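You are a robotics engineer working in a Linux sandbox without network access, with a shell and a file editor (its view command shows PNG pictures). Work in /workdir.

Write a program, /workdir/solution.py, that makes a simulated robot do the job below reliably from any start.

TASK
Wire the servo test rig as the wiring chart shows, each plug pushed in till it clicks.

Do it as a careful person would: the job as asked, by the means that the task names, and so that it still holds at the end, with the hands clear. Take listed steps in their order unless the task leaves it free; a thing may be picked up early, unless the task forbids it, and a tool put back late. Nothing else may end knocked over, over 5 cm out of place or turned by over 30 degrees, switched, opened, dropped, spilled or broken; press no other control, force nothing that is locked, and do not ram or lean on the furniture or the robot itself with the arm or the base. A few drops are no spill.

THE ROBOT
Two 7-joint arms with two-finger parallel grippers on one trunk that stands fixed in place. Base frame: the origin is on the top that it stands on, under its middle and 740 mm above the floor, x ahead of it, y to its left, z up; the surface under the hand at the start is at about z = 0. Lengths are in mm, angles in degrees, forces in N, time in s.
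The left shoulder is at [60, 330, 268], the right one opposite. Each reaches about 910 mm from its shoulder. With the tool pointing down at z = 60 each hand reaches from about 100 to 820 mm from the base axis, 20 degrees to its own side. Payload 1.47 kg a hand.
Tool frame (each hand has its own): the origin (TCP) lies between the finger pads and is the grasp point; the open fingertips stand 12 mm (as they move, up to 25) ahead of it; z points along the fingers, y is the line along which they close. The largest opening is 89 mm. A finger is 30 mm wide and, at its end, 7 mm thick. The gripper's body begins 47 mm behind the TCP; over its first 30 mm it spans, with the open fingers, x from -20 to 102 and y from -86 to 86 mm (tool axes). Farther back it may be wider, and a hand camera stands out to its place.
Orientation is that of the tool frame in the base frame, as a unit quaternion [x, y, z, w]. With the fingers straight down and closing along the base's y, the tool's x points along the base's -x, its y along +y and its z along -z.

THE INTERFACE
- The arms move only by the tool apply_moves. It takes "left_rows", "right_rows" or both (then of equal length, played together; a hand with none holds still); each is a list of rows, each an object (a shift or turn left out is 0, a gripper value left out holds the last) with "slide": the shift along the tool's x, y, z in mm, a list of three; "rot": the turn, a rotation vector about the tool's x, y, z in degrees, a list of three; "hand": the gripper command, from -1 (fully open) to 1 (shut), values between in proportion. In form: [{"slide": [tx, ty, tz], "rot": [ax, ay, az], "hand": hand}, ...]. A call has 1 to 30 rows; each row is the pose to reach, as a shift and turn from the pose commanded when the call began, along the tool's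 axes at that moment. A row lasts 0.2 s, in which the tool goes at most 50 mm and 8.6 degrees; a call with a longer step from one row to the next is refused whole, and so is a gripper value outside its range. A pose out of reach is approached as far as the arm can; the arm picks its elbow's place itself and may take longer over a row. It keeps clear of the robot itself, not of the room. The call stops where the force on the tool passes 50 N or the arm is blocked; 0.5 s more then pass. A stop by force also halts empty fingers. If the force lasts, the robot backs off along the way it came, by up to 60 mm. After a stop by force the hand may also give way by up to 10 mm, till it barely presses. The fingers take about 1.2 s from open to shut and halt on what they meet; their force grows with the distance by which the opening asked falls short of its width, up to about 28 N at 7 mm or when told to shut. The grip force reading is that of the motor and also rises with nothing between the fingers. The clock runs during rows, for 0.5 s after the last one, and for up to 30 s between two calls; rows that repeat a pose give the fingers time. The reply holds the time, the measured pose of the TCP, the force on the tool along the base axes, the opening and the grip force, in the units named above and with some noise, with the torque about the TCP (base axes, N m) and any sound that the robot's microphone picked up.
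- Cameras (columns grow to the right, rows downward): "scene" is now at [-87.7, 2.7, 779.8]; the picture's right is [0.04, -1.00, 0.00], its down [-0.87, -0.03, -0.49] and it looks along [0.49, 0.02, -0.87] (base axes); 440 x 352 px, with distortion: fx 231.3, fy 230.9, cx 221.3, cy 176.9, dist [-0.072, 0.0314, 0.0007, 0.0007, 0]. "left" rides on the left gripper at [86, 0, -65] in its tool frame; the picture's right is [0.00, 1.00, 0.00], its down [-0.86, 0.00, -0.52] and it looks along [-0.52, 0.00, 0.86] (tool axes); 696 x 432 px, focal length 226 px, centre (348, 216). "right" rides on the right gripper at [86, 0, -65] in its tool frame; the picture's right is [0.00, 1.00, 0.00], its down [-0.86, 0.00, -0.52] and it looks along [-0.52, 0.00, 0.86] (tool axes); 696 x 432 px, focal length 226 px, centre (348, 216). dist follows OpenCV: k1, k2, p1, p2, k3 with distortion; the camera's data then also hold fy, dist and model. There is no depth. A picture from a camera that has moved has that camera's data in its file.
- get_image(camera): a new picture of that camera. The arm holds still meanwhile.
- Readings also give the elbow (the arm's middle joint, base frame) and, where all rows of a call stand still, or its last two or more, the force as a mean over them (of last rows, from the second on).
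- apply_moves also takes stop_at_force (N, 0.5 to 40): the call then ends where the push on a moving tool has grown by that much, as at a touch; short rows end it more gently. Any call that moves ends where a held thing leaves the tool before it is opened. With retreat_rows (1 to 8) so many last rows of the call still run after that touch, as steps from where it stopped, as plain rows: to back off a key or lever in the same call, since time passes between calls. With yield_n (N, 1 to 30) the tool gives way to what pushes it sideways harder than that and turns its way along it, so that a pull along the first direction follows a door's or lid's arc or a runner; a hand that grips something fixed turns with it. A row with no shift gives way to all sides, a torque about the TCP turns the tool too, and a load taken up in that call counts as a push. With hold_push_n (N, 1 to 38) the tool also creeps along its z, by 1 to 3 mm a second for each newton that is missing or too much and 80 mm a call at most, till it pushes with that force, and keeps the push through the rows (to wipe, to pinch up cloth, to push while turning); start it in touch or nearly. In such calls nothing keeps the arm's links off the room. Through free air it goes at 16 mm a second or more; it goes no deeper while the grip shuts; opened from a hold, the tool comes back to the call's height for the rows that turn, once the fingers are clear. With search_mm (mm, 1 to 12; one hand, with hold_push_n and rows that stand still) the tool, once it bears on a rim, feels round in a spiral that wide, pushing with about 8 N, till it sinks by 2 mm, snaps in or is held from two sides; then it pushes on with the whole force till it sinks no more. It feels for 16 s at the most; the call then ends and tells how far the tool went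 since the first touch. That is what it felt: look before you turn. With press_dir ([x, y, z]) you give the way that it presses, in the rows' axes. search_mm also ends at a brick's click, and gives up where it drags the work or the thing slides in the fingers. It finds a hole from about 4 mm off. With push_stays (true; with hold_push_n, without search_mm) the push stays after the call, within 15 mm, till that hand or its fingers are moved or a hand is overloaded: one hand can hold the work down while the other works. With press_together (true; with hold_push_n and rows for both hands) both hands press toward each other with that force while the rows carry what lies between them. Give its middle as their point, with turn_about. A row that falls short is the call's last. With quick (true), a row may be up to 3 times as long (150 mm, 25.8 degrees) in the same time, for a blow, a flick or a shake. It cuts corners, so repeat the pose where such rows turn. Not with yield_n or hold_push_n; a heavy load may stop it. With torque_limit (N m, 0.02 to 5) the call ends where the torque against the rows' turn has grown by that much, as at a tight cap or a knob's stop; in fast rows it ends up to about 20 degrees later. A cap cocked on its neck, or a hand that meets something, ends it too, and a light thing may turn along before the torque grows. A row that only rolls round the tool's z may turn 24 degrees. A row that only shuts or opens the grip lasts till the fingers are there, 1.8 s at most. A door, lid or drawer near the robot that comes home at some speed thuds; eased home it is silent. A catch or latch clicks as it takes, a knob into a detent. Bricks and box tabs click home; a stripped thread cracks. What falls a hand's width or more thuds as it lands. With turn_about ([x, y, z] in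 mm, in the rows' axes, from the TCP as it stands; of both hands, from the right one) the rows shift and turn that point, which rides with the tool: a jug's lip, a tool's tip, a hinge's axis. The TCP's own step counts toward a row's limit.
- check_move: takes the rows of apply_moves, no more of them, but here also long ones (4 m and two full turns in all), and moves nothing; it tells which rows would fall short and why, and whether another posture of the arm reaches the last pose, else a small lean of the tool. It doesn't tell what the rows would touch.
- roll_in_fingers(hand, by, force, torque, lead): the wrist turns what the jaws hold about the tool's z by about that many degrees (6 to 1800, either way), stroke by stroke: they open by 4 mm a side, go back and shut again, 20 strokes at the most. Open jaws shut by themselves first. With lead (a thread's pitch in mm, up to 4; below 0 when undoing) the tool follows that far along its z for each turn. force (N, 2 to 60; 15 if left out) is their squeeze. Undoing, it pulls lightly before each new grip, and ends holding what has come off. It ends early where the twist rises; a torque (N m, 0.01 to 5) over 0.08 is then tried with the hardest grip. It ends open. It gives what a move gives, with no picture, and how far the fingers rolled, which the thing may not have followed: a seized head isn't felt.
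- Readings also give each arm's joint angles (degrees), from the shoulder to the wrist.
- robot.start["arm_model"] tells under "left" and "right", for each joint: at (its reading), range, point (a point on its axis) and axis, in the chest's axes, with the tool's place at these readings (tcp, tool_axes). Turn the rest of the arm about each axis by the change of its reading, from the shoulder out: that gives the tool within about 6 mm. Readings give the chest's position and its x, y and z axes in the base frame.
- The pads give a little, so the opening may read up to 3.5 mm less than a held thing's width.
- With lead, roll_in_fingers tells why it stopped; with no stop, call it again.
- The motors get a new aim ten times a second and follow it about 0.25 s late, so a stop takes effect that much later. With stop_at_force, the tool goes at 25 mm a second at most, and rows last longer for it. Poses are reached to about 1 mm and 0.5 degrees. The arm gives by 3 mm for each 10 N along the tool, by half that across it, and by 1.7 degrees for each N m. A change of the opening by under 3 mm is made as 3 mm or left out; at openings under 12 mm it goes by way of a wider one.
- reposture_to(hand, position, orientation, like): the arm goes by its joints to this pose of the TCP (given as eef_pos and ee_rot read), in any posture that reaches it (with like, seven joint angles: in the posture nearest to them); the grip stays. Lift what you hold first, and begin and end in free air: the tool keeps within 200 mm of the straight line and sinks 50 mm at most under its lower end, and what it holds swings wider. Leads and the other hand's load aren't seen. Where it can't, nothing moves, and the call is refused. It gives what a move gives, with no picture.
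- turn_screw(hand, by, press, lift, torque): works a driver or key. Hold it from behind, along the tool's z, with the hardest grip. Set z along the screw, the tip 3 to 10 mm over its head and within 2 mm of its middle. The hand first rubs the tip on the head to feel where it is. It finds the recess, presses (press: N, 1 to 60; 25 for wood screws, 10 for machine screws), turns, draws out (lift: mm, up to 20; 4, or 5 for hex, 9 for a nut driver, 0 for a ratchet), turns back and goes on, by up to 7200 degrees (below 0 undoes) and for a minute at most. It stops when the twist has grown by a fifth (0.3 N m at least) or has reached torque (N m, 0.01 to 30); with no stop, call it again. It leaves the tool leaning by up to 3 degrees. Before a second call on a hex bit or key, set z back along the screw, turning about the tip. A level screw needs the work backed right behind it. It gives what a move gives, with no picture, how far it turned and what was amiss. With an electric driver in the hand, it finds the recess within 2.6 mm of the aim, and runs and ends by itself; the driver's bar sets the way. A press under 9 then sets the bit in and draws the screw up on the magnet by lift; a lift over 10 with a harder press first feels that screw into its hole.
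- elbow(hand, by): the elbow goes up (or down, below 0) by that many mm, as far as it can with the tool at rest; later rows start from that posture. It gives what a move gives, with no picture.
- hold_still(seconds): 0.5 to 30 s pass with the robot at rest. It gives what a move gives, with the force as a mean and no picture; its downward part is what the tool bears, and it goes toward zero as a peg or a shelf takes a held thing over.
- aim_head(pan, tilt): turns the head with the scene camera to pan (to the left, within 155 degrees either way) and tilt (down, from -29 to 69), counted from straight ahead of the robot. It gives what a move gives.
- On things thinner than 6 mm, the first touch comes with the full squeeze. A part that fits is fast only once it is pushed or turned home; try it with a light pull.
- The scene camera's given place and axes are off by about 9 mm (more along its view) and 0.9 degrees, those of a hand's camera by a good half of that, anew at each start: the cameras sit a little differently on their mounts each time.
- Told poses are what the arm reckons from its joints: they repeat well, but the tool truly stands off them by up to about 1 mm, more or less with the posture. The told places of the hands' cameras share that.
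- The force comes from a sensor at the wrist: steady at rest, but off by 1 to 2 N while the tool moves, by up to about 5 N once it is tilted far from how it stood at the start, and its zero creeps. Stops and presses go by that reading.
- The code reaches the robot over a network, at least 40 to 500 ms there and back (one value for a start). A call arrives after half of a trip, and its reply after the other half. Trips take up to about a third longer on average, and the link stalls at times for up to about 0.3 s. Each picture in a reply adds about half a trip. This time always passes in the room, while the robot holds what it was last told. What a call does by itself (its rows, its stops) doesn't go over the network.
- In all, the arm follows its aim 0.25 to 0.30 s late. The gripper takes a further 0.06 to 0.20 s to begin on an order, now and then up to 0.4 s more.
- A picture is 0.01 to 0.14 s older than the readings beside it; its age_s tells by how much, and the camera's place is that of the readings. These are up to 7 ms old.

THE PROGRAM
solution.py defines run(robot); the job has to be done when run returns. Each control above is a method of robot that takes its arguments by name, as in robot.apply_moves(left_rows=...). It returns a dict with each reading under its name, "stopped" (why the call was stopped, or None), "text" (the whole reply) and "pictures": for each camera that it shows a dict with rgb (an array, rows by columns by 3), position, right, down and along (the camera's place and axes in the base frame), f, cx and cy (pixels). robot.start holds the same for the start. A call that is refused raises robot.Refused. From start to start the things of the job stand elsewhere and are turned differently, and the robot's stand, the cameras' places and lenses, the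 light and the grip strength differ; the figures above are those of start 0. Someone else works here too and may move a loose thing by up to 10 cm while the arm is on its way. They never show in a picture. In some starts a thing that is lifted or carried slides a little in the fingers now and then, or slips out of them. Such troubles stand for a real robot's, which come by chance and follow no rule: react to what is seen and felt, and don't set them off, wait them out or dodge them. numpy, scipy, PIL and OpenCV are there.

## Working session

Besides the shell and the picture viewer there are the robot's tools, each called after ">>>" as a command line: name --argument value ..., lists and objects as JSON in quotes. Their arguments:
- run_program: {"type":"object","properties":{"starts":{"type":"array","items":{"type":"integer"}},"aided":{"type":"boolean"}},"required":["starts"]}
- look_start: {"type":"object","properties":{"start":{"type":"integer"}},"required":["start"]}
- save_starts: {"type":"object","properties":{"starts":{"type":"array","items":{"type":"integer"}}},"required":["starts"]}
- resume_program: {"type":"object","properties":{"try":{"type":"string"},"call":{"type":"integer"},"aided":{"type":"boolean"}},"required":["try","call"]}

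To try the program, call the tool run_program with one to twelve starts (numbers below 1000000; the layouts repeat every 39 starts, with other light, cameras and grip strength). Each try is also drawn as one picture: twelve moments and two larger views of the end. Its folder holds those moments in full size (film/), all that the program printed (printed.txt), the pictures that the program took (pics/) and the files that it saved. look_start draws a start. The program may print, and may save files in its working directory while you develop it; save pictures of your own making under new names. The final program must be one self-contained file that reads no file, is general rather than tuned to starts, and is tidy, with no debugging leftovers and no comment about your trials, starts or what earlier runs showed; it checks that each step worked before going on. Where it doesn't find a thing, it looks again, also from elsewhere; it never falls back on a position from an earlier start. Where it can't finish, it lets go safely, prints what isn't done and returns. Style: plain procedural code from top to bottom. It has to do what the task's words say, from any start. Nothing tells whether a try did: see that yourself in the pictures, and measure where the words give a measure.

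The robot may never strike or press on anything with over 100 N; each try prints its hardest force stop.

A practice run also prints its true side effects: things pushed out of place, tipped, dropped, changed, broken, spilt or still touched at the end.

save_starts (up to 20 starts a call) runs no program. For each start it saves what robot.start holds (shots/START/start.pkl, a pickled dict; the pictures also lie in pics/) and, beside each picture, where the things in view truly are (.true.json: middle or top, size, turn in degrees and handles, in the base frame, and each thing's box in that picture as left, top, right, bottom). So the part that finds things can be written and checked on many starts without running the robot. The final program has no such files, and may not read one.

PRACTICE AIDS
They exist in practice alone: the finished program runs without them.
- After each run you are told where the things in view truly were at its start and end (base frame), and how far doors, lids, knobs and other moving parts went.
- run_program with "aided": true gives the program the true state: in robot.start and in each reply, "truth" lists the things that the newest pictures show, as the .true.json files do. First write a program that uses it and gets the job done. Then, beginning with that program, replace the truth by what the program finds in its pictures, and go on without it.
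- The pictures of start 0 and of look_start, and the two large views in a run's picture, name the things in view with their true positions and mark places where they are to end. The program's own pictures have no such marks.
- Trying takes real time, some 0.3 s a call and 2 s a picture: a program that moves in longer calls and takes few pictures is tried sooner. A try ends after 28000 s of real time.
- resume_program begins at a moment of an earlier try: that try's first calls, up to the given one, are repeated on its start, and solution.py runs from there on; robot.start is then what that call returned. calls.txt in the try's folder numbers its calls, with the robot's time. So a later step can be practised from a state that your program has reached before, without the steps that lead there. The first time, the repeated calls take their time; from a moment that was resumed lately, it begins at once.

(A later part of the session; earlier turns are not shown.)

```bash
cd /workdir && wc -l src/*.py dev.py && cat mk.sh && cat src/10_head.py src/20_move.py
```

```text
  160 src/10_head.py
  145 src/20_move.py
   82 src/30_rig.py
   22 src/35_cal.py
   62 src/40_map.py
  238 src/45_leads.py
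  238 src/50_handle.py
  139 src/60_job.py
   38 dev.py
 1124 total
#!/bin/bash
cd /workdir; cat src/*.py $1 dev.py > solution.py; python3 -m py_compile solution.py
"""Wire the servo test rig as its chart shows.

The program finds the rig, calibrates both hand cameras on its sockets, maps the leads, lays aside
those that would end up under a plugged one, and then plugs the leads in the order of the chart.
Lengths are in mm and angles in degrees, in the robot's base frame.
"""
from itertools import product

import cv2
import numpy as np
from scipy.interpolate import interp1d
from scipy.ndimage import map_coordinates, uniform_filter1d
from scipy.optimize import least_squares
from scipy.spatial.distance import cdist
from scipy.spatial.transform import Rotation

# The rig: each socket's place to the left of the rig's middle, and the colour of its lead.
SOCKETS = {
    "battery OUT": (278.0, "red"),
    "stop IN": (194.0, "red"),
    "stop OUT": (146.0, "red"),
    "controller POWER": (73.0, "red"),
    "controller CAMERA": (23.0, "black"),
    "controller BUS": (-27.0, "yellow"),
    "camera USB": (-101.0, "black"),
    "shoulder IN": (-168.0, "yellow"),
    "shoulder OUT": (-212.0, "yellow"),
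    "elbow IN": (-285.0, "yellow"),
}
CHART = [
    ("battery OUT", "stop IN"),
    ("stop OUT", "controller POWER"),
    ("controller CAMERA", "camera USB"),
    ("controller BUS", "shoulder IN"),
    ("shoulder OUT", "elbow IN"),
]
SOCKET_HEIGHT = 36.0
HOLE = {"red": (3.05, None), "black": (6.4, 2.6), "yellow": (6.2, 4.4)}  # radius, or half width and height

# The leads.
PLUG_LENGTH, PLUG_WIDTH, PLUG_HEIGHT = 27.0, 16.5, 14.0
BOOT_END = 24.0  # from the middle of a plug's body back to where the bare cable begins
NOSE = {"red": 10.5, "black": 9.5, "yellow": 14.0}
CABLE_LENGTH = 325.0
HANG = 205.0  # from the tool down to the plugs' tips when a lead hangs by its middle
WORST_TRACE = 45.0

HANDS = ("left", "right")
SIDE = {"left": 1, "right": -1}
OTHER = {"left": "right", "right": "left"}
SHOULDER = {"left": np.array([60.0, 330.0]), "right": np.array([60.0, -330.0])}
CAMERA_PLACE = np.array([86.0, 0.0, -65.0])
CAMERA_AXES = Rotation.from_euler("zy", [90, -31.1], degrees=True).as_matrix()

RIG_HALF_LENGTH = 315.0
WORK_AREA = (430.0, -715.0)  # the clear part of the table, to the left of the rig's middle
MAP_LEVEL = 3.0
TRAVEL_HEIGHT = 190.0
HOVER_HEIGHT = 110.0
CARRY_HEIGHT = 85.0
TOUCH_HEIGHT = 25.0  # of the tool with the fingertips on the table
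GRASP_HEIGHT = 30.0  # of the tool on a plug, with room for a cable under the fingertips
GRASP_BACK = 4.5  # from the middle of the plug's body
SURVEY = (-640, -470, -290, -100, 90, 280)  # the views of the table, to the left of the rig's middle
HOMES = (240, 20, -230, -495, -630)  # where each line's lead can wait without being in the way of an earlier one
# Views of the sockets: distance from the rig's face, place along it, height, yaw and pitch of the tool.
CALIBRATION_VIEWS = [(95, 80, 170, 0, 0), (95, 220, 170, 0, 0), (50, 220, 110, 0, 30), (55, 200, 110, 25, 20),
                     (55, 220, 65, 0, 0), (55, 70, 65, 0, 0), (55, 110, 110, -25, 20), (50, 60, 110, 0, 30),
                     (95, 20, 120, 0, 0)]

robot = None
state = {}  # the latest readings
heard = []  # the sounds so far
parked = set()  # the hands that are out of the way
tool_angles = {hand: np.zeros(3) for hand in HANDS}  # hand: yaw (counted through full turns), pitch and roll
mounts = {hand: np.zeros(6) for hand in HANDS}  # hand: its camera's shift and turn off the nominal mount
seated = set()  # the sockets whose plug has clicked home
missed = []  # the places where a plug or a cable could not be taken
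rigs = {}  # hand: x, y and yaw of the middle of the rig's face, as that hand sees it


class Unfinished(Exception):
    """The job cannot be taken any further."""


# ---------------------------------------------------------------- geometry


def toward(yaw):
    return np.array([np.cos(np.radians(yaw)), np.sin(np.radians(yaw))])


def yaw_of(vector):
    return np.degrees(np.arctan2(vector[1], vector[0]))


def wrap(angle):
    return (angle + 180) % 360 - 180


def orient(yaw, pitch=0.0, roll=0.0):
    """Tool axes with the fingers down and the camera looking toward yaw."""
    return Rotation.from_euler("ZYX", [yaw, -pitch, roll], degrees=True).as_matrix() @ np.diag([-1.0, 1.0, -1.0])


def by_rig(rig, back, left):
    """The point that lies so far back from the rig's face and so far left of its middle."""
    return rig[:2] - back * toward(rig[2]) + left * toward(rig[2] + 90)


def from_rig(rig, points):
    """How far back from the rig's face and how far left of its middle the points lie."""
    offset = np.asarray(points)[..., :2] - rig[:2]
    return -offset @ toward(rig[2]), offset @ toward(rig[2] + 90)


def socket_place(rig, name):
    return np.r_[by_rig(rig, 0, SOCKETS[name][0]), SOCKET_HEIGHT]


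def project(picture, points):
    offset = np.asarray(points, float) - picture["position"]
    depth = np.maximum(offset @ picture["along"], 1.0)
    x, y = offset @ picture["right"] / depth, offset @ picture["down"] / depth
    if picture.get("dist") is not None:
        k1, k2, p1, p2, k3 = picture["dist"]
        r2 = x * x + y * y
        scale = 1 + r2 * (k1 + r2 * (k2 + r2 * k3))
        x, y = x * scale + 2 * p1 * x * y + p2 * (r2 + 2 * x * x), y * scale + p1 * (r2 + 2 * y * y) + 2 * p2 * x * y
    return np.stack([x * picture["f"] + picture["cx"], y * picture.get("fy", picture["f"]) + picture["cy"]], -1)


def resample(picture, points, image=None):
    """What the picture shows at a grid of points; zero outside it."""
    pixels = project(picture, points).astype(np.float32)
    image = picture["rgb"].astype(np.float32) if image is None else image
    return cv2.remap(image, pixels[..., 0], pixels[..., 1], cv2.INTER_CUBIC)


def plane(origin, row_step, column_step, rows, columns):
    row, column = np.mgrid[:rows, :columns]
    return np.asarray(origin) + row[..., None] * np.asarray(row_step) + column[..., None] * np.asarray(column_step)


def mounted(picture, mount):
    """A hand camera's picture, with the camera placed by the tool's pose and the given mount."""
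    axes = picture["tool"] @ Rotation.from_rotvec(mount[3:], degrees=True).as_matrix() @ CAMERA_AXES
    position = picture["tcp"] + picture["tool"] @ (CAMERA_PLACE + mount[:3])
    return dict(picture, position=position, right=axes[:, 0], down=axes[:, 1], along=axes[:, 2])


def peak(scores):
    """Row and column of the highest score, between the pixels."""
    row, column = np.unravel_index(scores.argmax(), scores.shape)
    if not (0 < row < scores.shape[0] - 1 and 0 < column < scores.shape[1] - 1):
        return None
    cuts = scores[row - 1:row + 2, column], scores[row, column - 1:column + 2]
    return np.array([row, column]) + [0.5 * (a - c) / min(a - 2 * b + c, -1e-9) for a, b, c in cuts]


# ---------------------------------------------------------------- moving the arms


def listen(reply):
    heard.extend(line for line in reply["text"].split("\n") if line.startswith("heard"))
    return reply


def note(reply):
    state.update(listen(reply))
    for hand in HANDS:
        yaw, pitch, roll = Rotation.from_matrix(pose(hand)[1] @ orient(0)).as_euler("ZYX", degrees=True)
        tool_angles[hand] = np.array([tool_angles[hand][0] + wrap(yaw - tool_angles[hand][0]), -pitch, roll])
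    return reply


def pose(hand):
    return np.array(state[hand + "_eef_pos"], float), Rotation.from_quat(state[hand + "_ee_rot"]).as_matrix()


def twist(hand, place, yaw):
    """The tool's turn off pointing away from the shoulder. The last joint runs from 0 to 360 of it."""
    return SIDE[hand] * (yaw - yaw_of(place[:2] - SHOULDER[hand]))


def arm_room(hand, poses):
    """How easily the arm takes these (place, yaw) poses in one go, and the full turns to add to the yaws."""
    options = []
    for turns in (0, 360, -360):
        room = []
        for place, yaw in poses:
            distance, turned = np.linalg.norm(place[:2] - SHOULDER[hand]), twist(hand, place, yaw + turns)
            room += [turned + 40, 390 - turned, distance - 185, (680 - distance) / 3,
                     np.linalg.norm(place[:2] - SHOULDER[OTHER[hand]]) - 180,
                     np.linalg.norm(place[:2] - 105 * toward(yaw) - SHOULDER[OTHER[hand]]) - 160]
        options.append((min(room), turns))
    return max(options, key=lambda option: option[0])


def rows_through(hand, poses):
    position, axes = pose(hand)
    return [{"slide": (axes.T @ (p[:3] - position)).tolist(),
             "rot": Rotation.from_matrix(axes.T @ orient(*p[3:])).as_rotvec(degrees=True).tolist()} for p in poses]


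def steps_along(hand, way, step, turn):
    """Cut a way of (x, y, z, yaw, pitch, roll) points into short steps; angles left out are 0."""
    steps, last = [], np.r_[pose(hand)[0], tool_angles[hand]]
    for point in way:
        point = np.r_[point, np.zeros(6 - len(point))]
        count = np.ceil(max(1, np.linalg.norm((point - last)[:3]) / step, np.linalg.norm((point - last)[3:]) / turn))
        steps += [last + (point - last) * k / count for k in np.arange(1, count + 1)]
        last = point
    return steps


def follow(hand, steps, **options):
    """Play the steps as the rows of one call. True if the tool came to the last one."""
    reply = note(robot.apply_moves(**{hand + "_rows": rows_through(hand, steps)}, **options))
    miss = np.r_[pose(hand)[0], tool_angles[hand]] - steps[-1]
    return not reply["stopped"] and np.linalg.norm(miss[:3]) < 6 and np.linalg.norm(miss[3:]) < 4


def glide(hand, way, step=35.0, **options):
    """Move the tool along straight lines through the points. True if it came to the last one."""
    steps = steps_along(hand, way, step, 7.5)
    steps.append(steps[-1])
    return all(follow(hand, steps[first:first + 20], **options) for first in range(0, len(steps), 20))


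def sweep(hand, way):
    """Like glide, with round corners and a gentle start and stop, so that a hanging lead does not swing."""
    steps = np.array([np.r_[pose(hand)[0], tool_angles[hand]]] + steps_along(hand, way, 5.0, 0.9))
    steps = uniform_filter1d(np.pad(steps, ((5, 5), (0, 0)), "edge"), 11, axis=0, mode="nearest")
    ease = (1 - np.cos(np.linspace(0, np.pi, 31)[1:])) / 2
    marks = np.linspace(0, len(steps) - 1, len(steps) // 180 + 2)
    return all(follow(hand, interp1d(np.arange(len(steps)), steps, axis=0)(first + ease * (last - first)))
               for first, last in zip(marks, marks[1:]))


def rise(hand, height=HOVER_HEIGHT):
    glide(hand, [[*pose(hand)[0][:2], height, *tool_angles[hand]]])


def can_follow(hand, way):
    steps = steps_along(hand, way, 200.0, 30.0)
    return "fall short" not in robot.check_move(**{hand + "_rows": rows_through(hand, steps[:30])})["text"]


def reposture(hand, position, yaw):
    bearing = -SIDE[hand] * yaw_of(position[:2] - SHOULDER[hand])
    like = [bearing, -10, 0, 130, 0, 60, twist(hand, position, yaw) - 180]
    try:
        note(robot.reposture_to(hand=hand, position=[float(v) for v in position], like=[float(v) for v in like],
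                                orientation=Rotation.from_matrix(orient(yaw)).as_quat().tolist()))
    except robot.Refused:
        return False
    tool_angles[hand][0] = yaw + wrap(tool_angles[hand][0] - yaw)
    return np.linalg.norm(pose(hand)[0] - position) < 6


def travel(hand, place, height, yaw):
    """Take the empty hand over a place, well above the table and with the elbow up."""
    if OTHER[hand] not in parked:
        park(OTHER[hand])
    parked.discard(hand)
    return hop(hand, place, height, yaw)


def hop(hand, place, height, yaw):
    """Swing the arm round its shoulder to over a place, then set the tool's turn and height."""
    if pose(hand)[0][2] < TRAVEL_HEIGHT - 20:
        rise(hand, TRAVEL_HEIGHT)
    start, goal = pose(hand)[0], np.r_[place[:2], max(height, TRAVEL_HEIGHT)]
    turned = twist(hand, goal, yaw)
    first, last = ([np.linalg.norm(point[:2] - SHOULDER[hand]), yaw_of(point[:2] - SHOULDER[hand]), point[2], np.clip(angle, 25, 335)]
                   for point, angle in ((start, state[hand + "_joint angles"][6] + 180), (goal, turned)))
    for distance, bearing, level, angle in np.linspace(first, last, 2 + int(np.linalg.norm(goal - start) / 300))[1:]:
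        arrived = reposture(hand, np.r_[SHOULDER[hand] + distance * toward(bearing), level], bearing + SIDE[hand] * angle)
    if not arrived or (last[3] == turned and height == goal[2]):
        return arrived
    return glide(hand, [[*goal, yaw], [*goal[:2], height, yaw]])


def park(hand):
    place = SHOULDER[hand] + 290 * toward(SIDE[hand] * 50)
    hop(hand, place, 300, SIDE[hand] * 110)
    parked.add(hand)


def fingers(hand, opening):
    """Open or shut the fingers, and tell the width that they come to."""
    if opening == 0 or abs(state[hand + "_gripper_width"] - opening) > 3:
        note(robot.apply_moves(**{hand + "_rows": [{"hand": 1 - opening / 44.5}]}))
    return state[hand + "_gripper_width"]


def look(hand):
    note(robot.hold_still(seconds=0.5))
    picture = listen(robot.get_image(camera=hand))["pictures"][hand]
    u, _, v = np.linalg.svd(np.stack([picture["right"], picture["down"], picture["along"]], 1))
    picture = dict(picture, tool=u @ v @ CAMERA_AXES.T, tcp=pose(hand)[0], opening=state[hand + "_gripper_width"])
    return mounted(picture, mounts[hand])
```

```bash
cd /workdir && cat src/30_rig.py src/35_cal.py src/40_map.py
```

```text
# ---------------------------------------------------------------- seeing the rig


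def find_rig(picture):
    """Rough place of the rig, from the blue battery and the green elbow module at its ends."""
    points = plane([200, -700, 38], [3, 0, 0], [0, 3, 0], 140, 470)
    image = resample(picture, points)
    image /= np.median(image[image.min(2) > 0], axis=0)
    red, green, blue = image.transpose(2, 0, 1)
    ends = []
    for mask in ((blue > 1.6 * red + 0.1) & (blue > 1.25 * green), (green > 1.4 * red + 0.04) & (green > 1.12 * blue)):
        mask = cv2.morphologyEx(mask.astype(np.uint8), cv2.MORPH_CLOSE, np.ones((5, 5)))
        count, labels, stats, _ = cv2.connectedComponentsWithStats(mask)
        if count < 2 or stats[1:, 4].max() < 200:
            return None
        hull = cv2.convexHull(points[labels == 1 + stats[1:, 4].argmax()][:, :2].astype(np.float32))
        moments = cv2.moments(hull)
        ends.append(np.array([moments["m10"], moments["m01"]]) / moments["m00"])
    battery, elbow = SOCKETS["battery OUT"][0], SOCKETS["elbow IN"][0]
    if abs(np.linalg.norm(ends[0] - ends[1]) - (battery - elbow)) > 50:
        return None
    yaw = yaw_of(ends[0] - ends[1]) - 90
    return np.r_[by_rig(np.r_[(ends[0] + ends[1]) / 2, yaw], 37, -(battery + elbow) / 2), yaw]


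def socket_pattern(colour):
    """The hole and the bright rim of a socket at 4 px a mm, as two orthogonal patterns."""
    up, across = np.mgrid[-144:145, -176:177] / 16
    width, height = HOLE[colour]
    distance = np.hypot(across, up) - width if height is None else np.maximum(abs(across) - width, abs(up) - height)
    parts = [cv2.GaussianBlur(part.astype(np.float32), (0, 0), 7)[::4, ::4]
             for part in (distance < 0, (distance >= 0) & (distance < 0.9))]
    basis, mixture = np.linalg.qr(np.stack([(part - part.mean()).ravel() for part in parts], 1))
    return basis.T.reshape(2, *parts[0].shape).astype(np.float32), np.linalg.inv(mixture)


def find_socket(picture, rig, name, radius):
    """The pixel at which the picture shows the socket, if it does so within radius of its expected place."""
    right, down = np.r_[toward(rig[2] - 90), 0], np.array([0, 0, -1.0])
    centre = socket_place(rig, name)
    corners = project(picture, [centre + a * 13 * right + b * 10 * down for a in (-1, 1) for b in (-1, 1)])
    if corners.min() < 2 or (corners > np.array(picture["rgb"].shape[1::-1]) - 3).any():
        return None
    origin = centre - (11 + radius) * right - (9 + radius) * down
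    grey = resample(picture, plane(origin, down / 4, right / 4, 8 * (9 + radius) + 1, 8 * (11 + radius) + 1)).mean(2)
    patterns, unmix = socket_pattern(SOCKETS[name][1])
    matches = np.array([cv2.matchTemplate(grey, pattern, cv2.TM_CCOEFF_NORMED) for pattern in patterns])
    hole, rim = np.tensordot(unmix, matches, 1)
    scores = (matches ** 2).sum(0) * (rim > hole)
    spot = peak(scores)
    if spot is None or scores.max() < 0.5:
        return None
    return project(picture, centre + (spot[0] / 4 - radius) * down + (spot[1] / 4 - radius) * right)


def fit_rig(pictures, rig):
    """Fit the camera's mount and the rig's place to the sockets in a hand's pictures."""
    guess = np.r_[np.zeros(6), rig]
    for radius in (16, 8, 3):
        found = []
        for picture in pictures:
            view = mounted(picture, guess[:6])
            near = [name for name in SOCKETS if abs(socket_place(guess[6:], name)[1] - view["position"][1]) < 150]
            pixels = {name: find_socket(view, guess[6:], name, radius) for name in near}
            pixels = {name: pixel for name, pixel in pixels.items() if pixel is not None}
            if pixels:
                found.append((picture, pixels))
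        if len(found) < 4:
            return None

        def misses(values):
            parts = [project(mounted(picture, values[:6]), [socket_place(values[6:], name) for name in pixels])
                     - list(pixels.values()) for picture, pixels in found]
            return np.r_[np.concatenate(parts).ravel(), values[:3] / 40, values[3:6] / 4]

        fit = least_squares(misses, guess, loss="soft_l1" if radius > 10 else "cauchy", f_scale=0.5)
        guess = fit.x
    if (abs(fit.fun[:-6]).reshape(-1, 2).max(1) < 1).sum() < 12:
        return None
    return guess[:6], guess[6:]


def calibrate(hand):
    """Find the rig with this hand's camera, and that camera's mount from several views of the sockets."""
    side = SIDE[hand]
    fingers(hand, 89)
    for place, height in (([300, side * 60], 300), ([260, 0], 360), ([340, side * 160], 380)):
        rough = find_rig(look(hand)) if travel(hand, np.array(place), height, 0) else None
        if rough is None:
            rough = find_rig(robot.get_image(camera="scene")["pictures"]["scene"])
        if rough is None:
            continue
        pictures = []
        for back, left, level, yaw, pitch in CALIBRATION_VIEWS:
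            glide(hand, [[*by_rig(rough, back, side * left), level, rough[2] + side * yaw, pitch]])
            pictures.append(look(hand))
        glide(hand, [[*by_rig(rough, 110, side * 60), TRAVEL_HEIGHT, rough[2]]])
        fit = fit_rig(pictures, rough)
        if fit is not None:
            mounts[hand], rigs[hand] = fit
            return
    raise Unfinished(f"the {hand} camera does not find the rig's sockets")


# ---------------------------------------------------------------- seeing the leads


def unhidden(picture):
    """Mask of the part of a hand's picture that its own gripper leaves free."""
    mask = np.zeros(picture["rgb"].shape[:2], np.uint8)
    mask[3:-3, 3:-3] = 1
    half = picture["opening"] / 2
    tip = 28 - half / 4
    for side in (-1, 1):
        finger = [(x, side * y, z) for x in (-19, 19)
                  for y, z in ((half - 4, tip), (half + 11, tip), (half - 4, tip - 40), (half + 20, tip - 20))]
        links = [(x, side * y, z) for x in (-22, 24)
                 for y, z in ((half - 4, tip - 26), (half + 28, tip - 26), (0, -40), (100, -40), (0, -60), (100, -60))]
        for corners in (finger, links):
            pixels = project(picture, picture["tcp"] + np.array(corners) @ picture["tool"].T)
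            cv2.fillConvexPoly(mask, cv2.convexHull(np.clip(pixels, -3000, 3000).astype(np.int32)), 0)
    return mask.astype(np.float32)


def map_table(pictures):
    """Join hand pictures into a top view at 1 px a mm that tells how much of each pixel has each lead colour."""
    feet = np.array([picture["tcp"][:2] for picture in pictures])
    corner = np.array([40.0, np.floor(feet[:, 1].min()) - 300])
    points = plane([*corner, MAP_LEVEL], [1, 0, 0], [0, 1, 0], 540, int(np.ptp(feet[:, 1])) + 600)
    rig = rigs["right"]
    back, left = from_rig(rig, points)
    area = (left < WORK_AREA[0]) & (left > WORK_AREA[1]) & ((back > 2) | (left < -RIG_HALF_LENGTH - 40))
    area &= (points[..., 0] > 85) & (points[..., 0] < rig[0] + 70)
    for hand in HANDS:
        area &= np.linalg.norm(points[..., :2] - SHOULDER[hand], axis=2) > 72
    image, source, nearest = np.ones(points.shape, np.float32), np.zeros(area.shape, int), np.full(area.shape, np.inf)
    for number, picture in enumerate(pictures):
        distance = np.linalg.norm(points - picture["position"], axis=2)
        seen = area & (resample(picture, points, unhidden(picture)) > 0.99) & (distance < 2 * picture["position"][2])
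        if seen.sum() < 5000:
            continue
        view = resample(picture, points)
        view /= np.median(view[seen], axis=0)
        grey = view.mean(2)
        bare = (seen & (np.ptp(view, axis=2) < 0.15 * grey) & (grey > 0.6)).astype(np.float32)
        light = (cv2.blur(grey * bare, (45, 45)) + 0.01) / (cv2.blur(bare, (45, 45)) + 0.01)
        better = seen & (distance < nearest)
        image[better], source[better], nearest[better] = (view / light[..., None])[better], number, distance[better]
    red, green, blue = image.transpose(2, 0, 1)
    brightest = np.maximum(image.max(2), 0.55)
    yellow = np.clip(((green - blue) / brightest - 0.04) / 0.52, 0, 1)
    shares = {"yellow": yellow, "red": np.clip(((red - green) / brightest - 0.04 - 0.2 * yellow) / 0.62, 0, 1)}
    coloured = cv2.GaussianBlur(yellow + shares["red"], (0, 0), 1)
    shares["black"] = np.clip((0.78 - image.max(2)) / 0.3, 0, 1) * np.clip(1.5 - 4 * coloured, 0, 1)
    shares["image"] = image  # DEV
    return {"corner": corner, "cameras": [picture["position"] for picture in pictures], "source": source,
            "seen": np.isfinite(nearest), **shares}


def read_map(table, layer, points):
    """The values of a map's layer at table points; zero outside the map."""
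    index = (np.asarray(points) - table["corner"]).astype(np.float32)
    flat = index.reshape(-1, 2)
    return map_coordinates(layer, flat.T, order=1, output=np.float32).reshape(index.shape[:-1])
```

```bash
cd /workdir && cat src/45_leads.py
```

```text
def on_map(eye, points):
    """Where points above the table appear in a map, seen from the eye."""
    points = np.asarray(points, float)
    return eye[:2] + (points[..., :2] - eye[:2]) * (eye[2] - MAP_LEVEL) / (eye[2] - points[..., 2:])


def eye_on(table, point):
    """The place of the camera that the map has this point from."""
    index = np.clip(point[:2] - table["corner"], 0, np.array(table["seen"].shape) - 1).astype(int)
    return table["cameras"][table["source"][tuple(index)]]


def plug_patterns(eye, centre, heading):
    """Weights for a plug as seen from the eye: plus inside its outline and minus round it; and along its cable."""
    axes = np.array([[*toward(heading), 0], [*toward(heading + 90), 0], [0, 0, 1]])
    body = [(a * PLUG_LENGTH / 2, b * PLUG_WIDTH / 2, z) for a in (-1, 1) for b in (-1, 1) for z in (1, PLUG_HEIGHT - 1)]
    boot = [(-back, b * radius, PLUG_HEIGHT / 2) for back, radius in ((PLUG_LENGTH / 2, 4), (BOOT_END, 2.4)) for b in (-1, 1)]
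    cable = [(-back, b * 1.5, PLUG_HEIGHT / 2) for back in (BOOT_END + 4, BOOT_END + 18) for b in (-1, 1)]
    shapes = []
    for corners in (body, boot, cable):
        outline = on_map(eye, np.r_[centre, 0] + np.array(corners) @ axes) - centre
        hull = cv2.convexHull(np.round(outline[:, ::-1] * 4 + 177.5).astype(np.int32))
        shape = cv2.fillConvexPoly(np.zeros((356, 356), np.uint8), hull, 255)
        shapes.append(cv2.resize(shape, (89, 89), interpolation=cv2.INTER_AREA).astype(np.float32) / 255)
    inside = np.maximum(shapes[0], shapes[1])
    around = cv2.dilate(inside, cv2.getStructuringElement(cv2.MORPH_ELLIPSE, (9, 9))) - inside
    return inside / inside.sum() - around / around.sum(), shapes[2] / shapes[2].sum()


def find_plugs(table, colour):
    """The plugs of a colour that lie on the table in full view: middle of the body, heading and quality of the fit."""
    share = np.pad(cv2.GaussianBlur(table[colour], (0, 0), 0.8), 55)
    solid, thick = np.clip((share - 0.4) / 0.4, 0, 1), cv2.dilate(np.clip(share / 0.6, 0, 1), np.ones((3, 3)))
    cores = cv2.GaussianBlur(cv2.erode(solid, np.ones((5, 5))), (0, 0), 4)
    plugs = []
    while cores.max() > 0.5 and len(plugs) < 8:
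        row, column = np.unravel_index(cores.argmax(), cores.shape)
        cv2.circle(cores, (int(column), int(row)), 13, 0, -1)
        window = np.s_[row - 55:row + 56, column - 55:column + 56]
        centre = table["corner"] + [row - 55, column - 55]
        eye, heading = eye_on(table, centre), 0
        for trials, cable_weight in ((np.arange(0, 360, 8), 0.2), (np.arange(-8, 9), 0.03)):
            patterns = [plug_patterns(eye, centre, heading + turn) for turn in trials]
            fits = [cv2.matchTemplate(solid[window], body, cv2.TM_CCORR)
                    + cable_weight * cv2.matchTemplate(thick[window], cable, cv2.TM_CCORR) for body, cable in patterns]
            best = int(np.argmax([fit.max() for fit in fits]))
            heading += trials[best]
        spot = peak(fits[best])
        if spot is None or fits[best].max() < 0.55:
            continue
        place = centre + spot - 11
        corners = [[*(place + a * 13 * toward(heading) + b * 9 * toward(heading + 90)), 10] for a in (-1, 1) for b in (-1, 1)]
        if read_map(table, table["seen"], on_map(eye, corners)).min() > 0.5 and all(np.linalg.norm(place - plug["place"]) > 12 for plug in plugs):
            plugs.append({"colour": colour, "place": place, "heading": wrap(heading), "quality": fits[best].max(),
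                          "cable end": on_map(eye, [*(place - BOOT_END * toward(heading)), PLUG_HEIGHT / 2])})
    return plugs


def cable_ways(table, colour, point, direction, length):
    """Follow a cable in steps of 5 mm. Yields the length so far and the likely ways with their last directions and costs."""
    others = np.max([table[other] for other in HOLE if other != colour], axis=0)
    own = np.clip(cv2.GaussianBlur(table[colour], (0, 0), 1.5) / 0.7, 0, 1)
    own[cv2.morphologyEx(own, cv2.MORPH_OPEN, np.ones((9, 9))) > 0.8] = 0.55
    likeness = np.maximum(own, 0.55 * np.maximum(others, ~table["seen"]))
    turns = np.array([-50, -34, -24, -16, -10, -5, 0, 5, 10, 16, 24, 34, 50])
    ways, angles, costs = point[None, None], np.array([float(direction)]), np.zeros(1)
    for covered in np.arange(5, length + 1, 5):
        parents = np.repeat(np.arange(len(angles)), len(turns))
        angles, costs = (angles[:, None] + turns).ravel(), (costs[:, None] + (turns / 32) ** 2).ravel()
        moves = 5 * toward(angles).T
        tips = ways[parents, -1] + moves
        costs += 2 - read_map(table, likeness, tips) - read_map(table, likeness, tips - moves / 2)
        order = np.argsort(costs)
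        cells = tips[order] // 2 @ [1e6, 1e3] + angles[order] // 10
        keep = order[np.sort(np.unique(cells, return_index=True)[1])[:500]]
        ways, angles, costs = np.concatenate([ways[parents[keep]], tips[keep, None]], 1), angles[keep], costs[keep]
        yield covered, ways, angles, costs


def follow_cable(table, colour, point, direction, length):
    """The likeliest way of this length."""
    *_, (_, ways, _, _) = cable_ways(table, colour, point, direction, length)
    return ways[0]


def trace_cable(table, start, goals):
    """Follow the cable that leaves a plug. For each of the goal plugs: the best way there and its cost."""
    best = [(np.inf, None)] * len(goals)
    for length, ways, angles, costs in cable_ways(table, start["colour"], start["cable end"], start["heading"] + 180, CABLE_LENGTH + 65):
        for k, goal in enumerate(goals):
            slack = 30 if "socket" in goal else 12
            totals = (costs + (np.linalg.norm(ways[:, -1] - goal["cable end"], axis=1) / 5) ** 2
                      + (wrap(angles - goal["heading"]) / 30) ** 2 + ((length - CABLE_LENGTH) / slack) ** 2)
            if totals.min() < best[k][0]:
                best[k] = (totals.min(), ways[totals.argmin()])
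    return best


def bend(cable):
    """How far a cable turns to the left along its way."""
    return wrap(np.diff(yaw_of(np.diff(cable, axis=0).T))).sum()


def make_lead(table, colour, plugs, cable):
    """A lead as the map shows it. Its outline has points all along its cable, then round its loose plugs."""
    edges = [plug["place"] + along * toward(plug["heading"]) + across * toward(plug["heading"] + 90)
             for plug in plugs if "place" in plug for along in range(-15, 30, 5) for across in (-6, 6)]
    return {"table": table, "colour": colour, "plugs": plugs, "cable": cable, "outline": np.vstack([cable, *edges])}


def find_leads(table, colour, fixed_ends=()):
    """Pair up the plugs of a colour by their cables.

    A loose lead runs from its left plug to its right one, a half plugged one from its loose plug on.
    """
    loose = find_plugs(table, colour)
    ends = loose + list(fixed_ends)
    links = {}
    for i, plug in enumerate(loose[:len(ends) - 1]):
        for j, (cost, way) in enumerate(trace_cable(table, plug, ends[i + 1:]), i + 1):
            if cost < WORST_TRACE:
                links[i, j] = (cost, way)
    choices = [[]] + [[a] for a in links] + [[a, b] for a in links for b in links if a < b and len(set(a + b)) == 4]
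    leads = []
    for i, j in min(choices, key=lambda pairs: sum(links[pair][0] - WORST_TRACE for pair in pairs)):
        order = -1 if j < len(loose) and bend(links[i, j][1][14:-14]) < 0 else 1
        leads.append(make_lead(table, colour, [ends[i], ends[j]][::order], links[i, j][1][::order]))
        leads[-1]["cost"] = links[i, j][0]  # DEV
    return leads


def socket_end(table, name):
    """The end of a lead that sits in this socket."""
    start = np.r_[by_rig(rigs["right"], 55, SOCKETS[name][0]), SOCKET_HEIGHT - 2]
    return {"colour": SOCKETS[name][1], "socket": name, "heading": rigs["right"][2],
            "cable end": on_map(eye_on(table, start), start)}


def plugged_cables(table, colour):
    """The ways of the cables of a colour that have both their ends plugged in."""
    return [trace_cable(table, socket_end(table, first), [socket_end(table, second)])[0][1]
            for first, second in CHART if SOCKETS[first][1] == colour and {first, second} <= seated]


def find_stray(table, colour, known):
    """A lead whose plugs cannot be made out: the middle of the largest cable that is not at the known points."""
    rest = (table[colour] > 0.35).astype(np.uint8)
    for row, column in (point - table["corner"] for points in known for point in points):
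        cv2.circle(rest, (int(column), int(row)), 8, 0, -1)
    labels = cv2.connectedComponents(cv2.dilate(rest, np.ones((15, 15))))[1]
    part = (labels == np.bincount(labels.ravel(), rest.ravel()).argmax()).astype(np.uint8)
    rest &= part
    if rest.sum() < 500:
        return None
    reached, ahead = cv2.erode(rest, np.ones((7, 7))), rest
    for _ in range(130):
        reached = cv2.dilate(reached, np.ones((3, 3))) & part
        if (rest > reached).any():
            ahead = rest > reached
    points, ahead = np.argwhere(rest) + table["corner"], np.argwhere(ahead) + table["corner"]
    near = points[np.linalg.norm(points - ahead[cdist(ahead, [ahead.mean(0)]).argmin()], axis=1) < 7]
    middle = near.mean(0)
    along = yaw_of(np.linalg.svd(near - middle)[2][0])
    back, forth = (follow_cable(table, colour, middle, direction, 90) for direction in (along + 180, along))
    return dict(make_lead(table, colour, [], np.vstack([back[:0:-1], forth])), outline=points[::10])


def left_of(lead):
    return from_rig(rigs["right"], lead["outline"].mean(0))[1]


def hand_for(left):
    return "left" if by_rig(rigs["right"], 0, left)[1] > 0 else "right"


def view(left, back=205):
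    """A picture of the table at this place along the rig."""
    hand = hand_for(left)
    place = by_rig(rigs[hand], back, left)
    away = place - SHOULDER[hand]
    place[0] += max(0, np.sqrt(max(0, 215 ** 2 - away[1] ** 2)) - away[0])
    travel(hand, place, TRAVEL_HEIGHT, arm_room(hand, [(place, 0)])[1])
    fingers(hand, 89)
    return look(hand)


def survey(shift):
    stations = SURVEY[::-1] if "right" in parked else SURVEY
    return map_table([view(left + shift) for left in stations])


def find_loose_leads(lines):
    """The leads for these lines of the chart, none of them plugged yet. Of two alike the left one comes first."""
    colours = [SOCKETS[CHART[line][0]][1] for line in lines]
    for shift in (0, -40, 60, 25):
        table = survey(shift)
        found = {colour: find_leads(table, colour) for colour in set(colours)}
        say('survey', {c: [round(l["cost"]) for l in found[c]] for c in found})
        for colour, leads in found.items():
            while shift and len(leads) < colours.count(colour):
                stray = find_stray(table, colour, [lead["outline"] for lead in leads] + plugged_cables(table, colour))
                if stray is None:
                    break
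                leads.append(stray)
            leads.sort(key=left_of)
        leads = {line: found[colour].pop() for line, colour in zip(lines, colours) if found[colour]}
        if len(leads) == len(lines) or (shift and lines[0] in leads):
            return leads
    raise Unfinished(f"no loose {colours[0]} lead is to be seen")


def find_half_plugged(name, left):
    """The lead that hangs from this socket, its loose end expected near left. It has no plugs if that end is unclear."""
    colour = SOCKETS[name][1]
    for station in (left, SOCKETS[name][0], None):
        table = survey(50) if station is None else map_table([view(station)])
        end = socket_end(table, name)
        for lead in find_leads(table, colour, [end]):
            if lead["plugs"][1] is end:
                say('tail', round(lead["cost"]))
                return lead
    return make_lead(table, colour, [], follow_cable(table, colour, end["cable end"], end["heading"] + 180, CABLE_LENGTH - 10)[::-1])


def plug_gaps(names):
    """For neighbouring sockets: how far each one's plug stands out of its seat, or None where there is no plug."""
    left = np.mean([SOCKETS[name][0] for name in names])
    picture = view(left, back=10)
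    table, rig, backs, gaps = map_table([picture]), rigs[hand_for(left)], np.arange(20, 50, 0.5), {}
    for name in names:
        points = [[[*by_rig(rig, back, SOCKETS[name][0] + across), SOCKET_HEIGHT] for across in (-6, 6)] for back in backs]
        body = read_map(table, table[SOCKETS[name][1]], on_map(picture["position"], np.reshape(points, (-1, 3))))
        body = body.reshape(-1, 2).min(1) > 0.5
        gaps[name] = backs[body.argmin()] - PLUG_LENGTH - 1.5 if body[:8].all() and not body.all() else None
    say('gaps', gaps)
    return gaps
```

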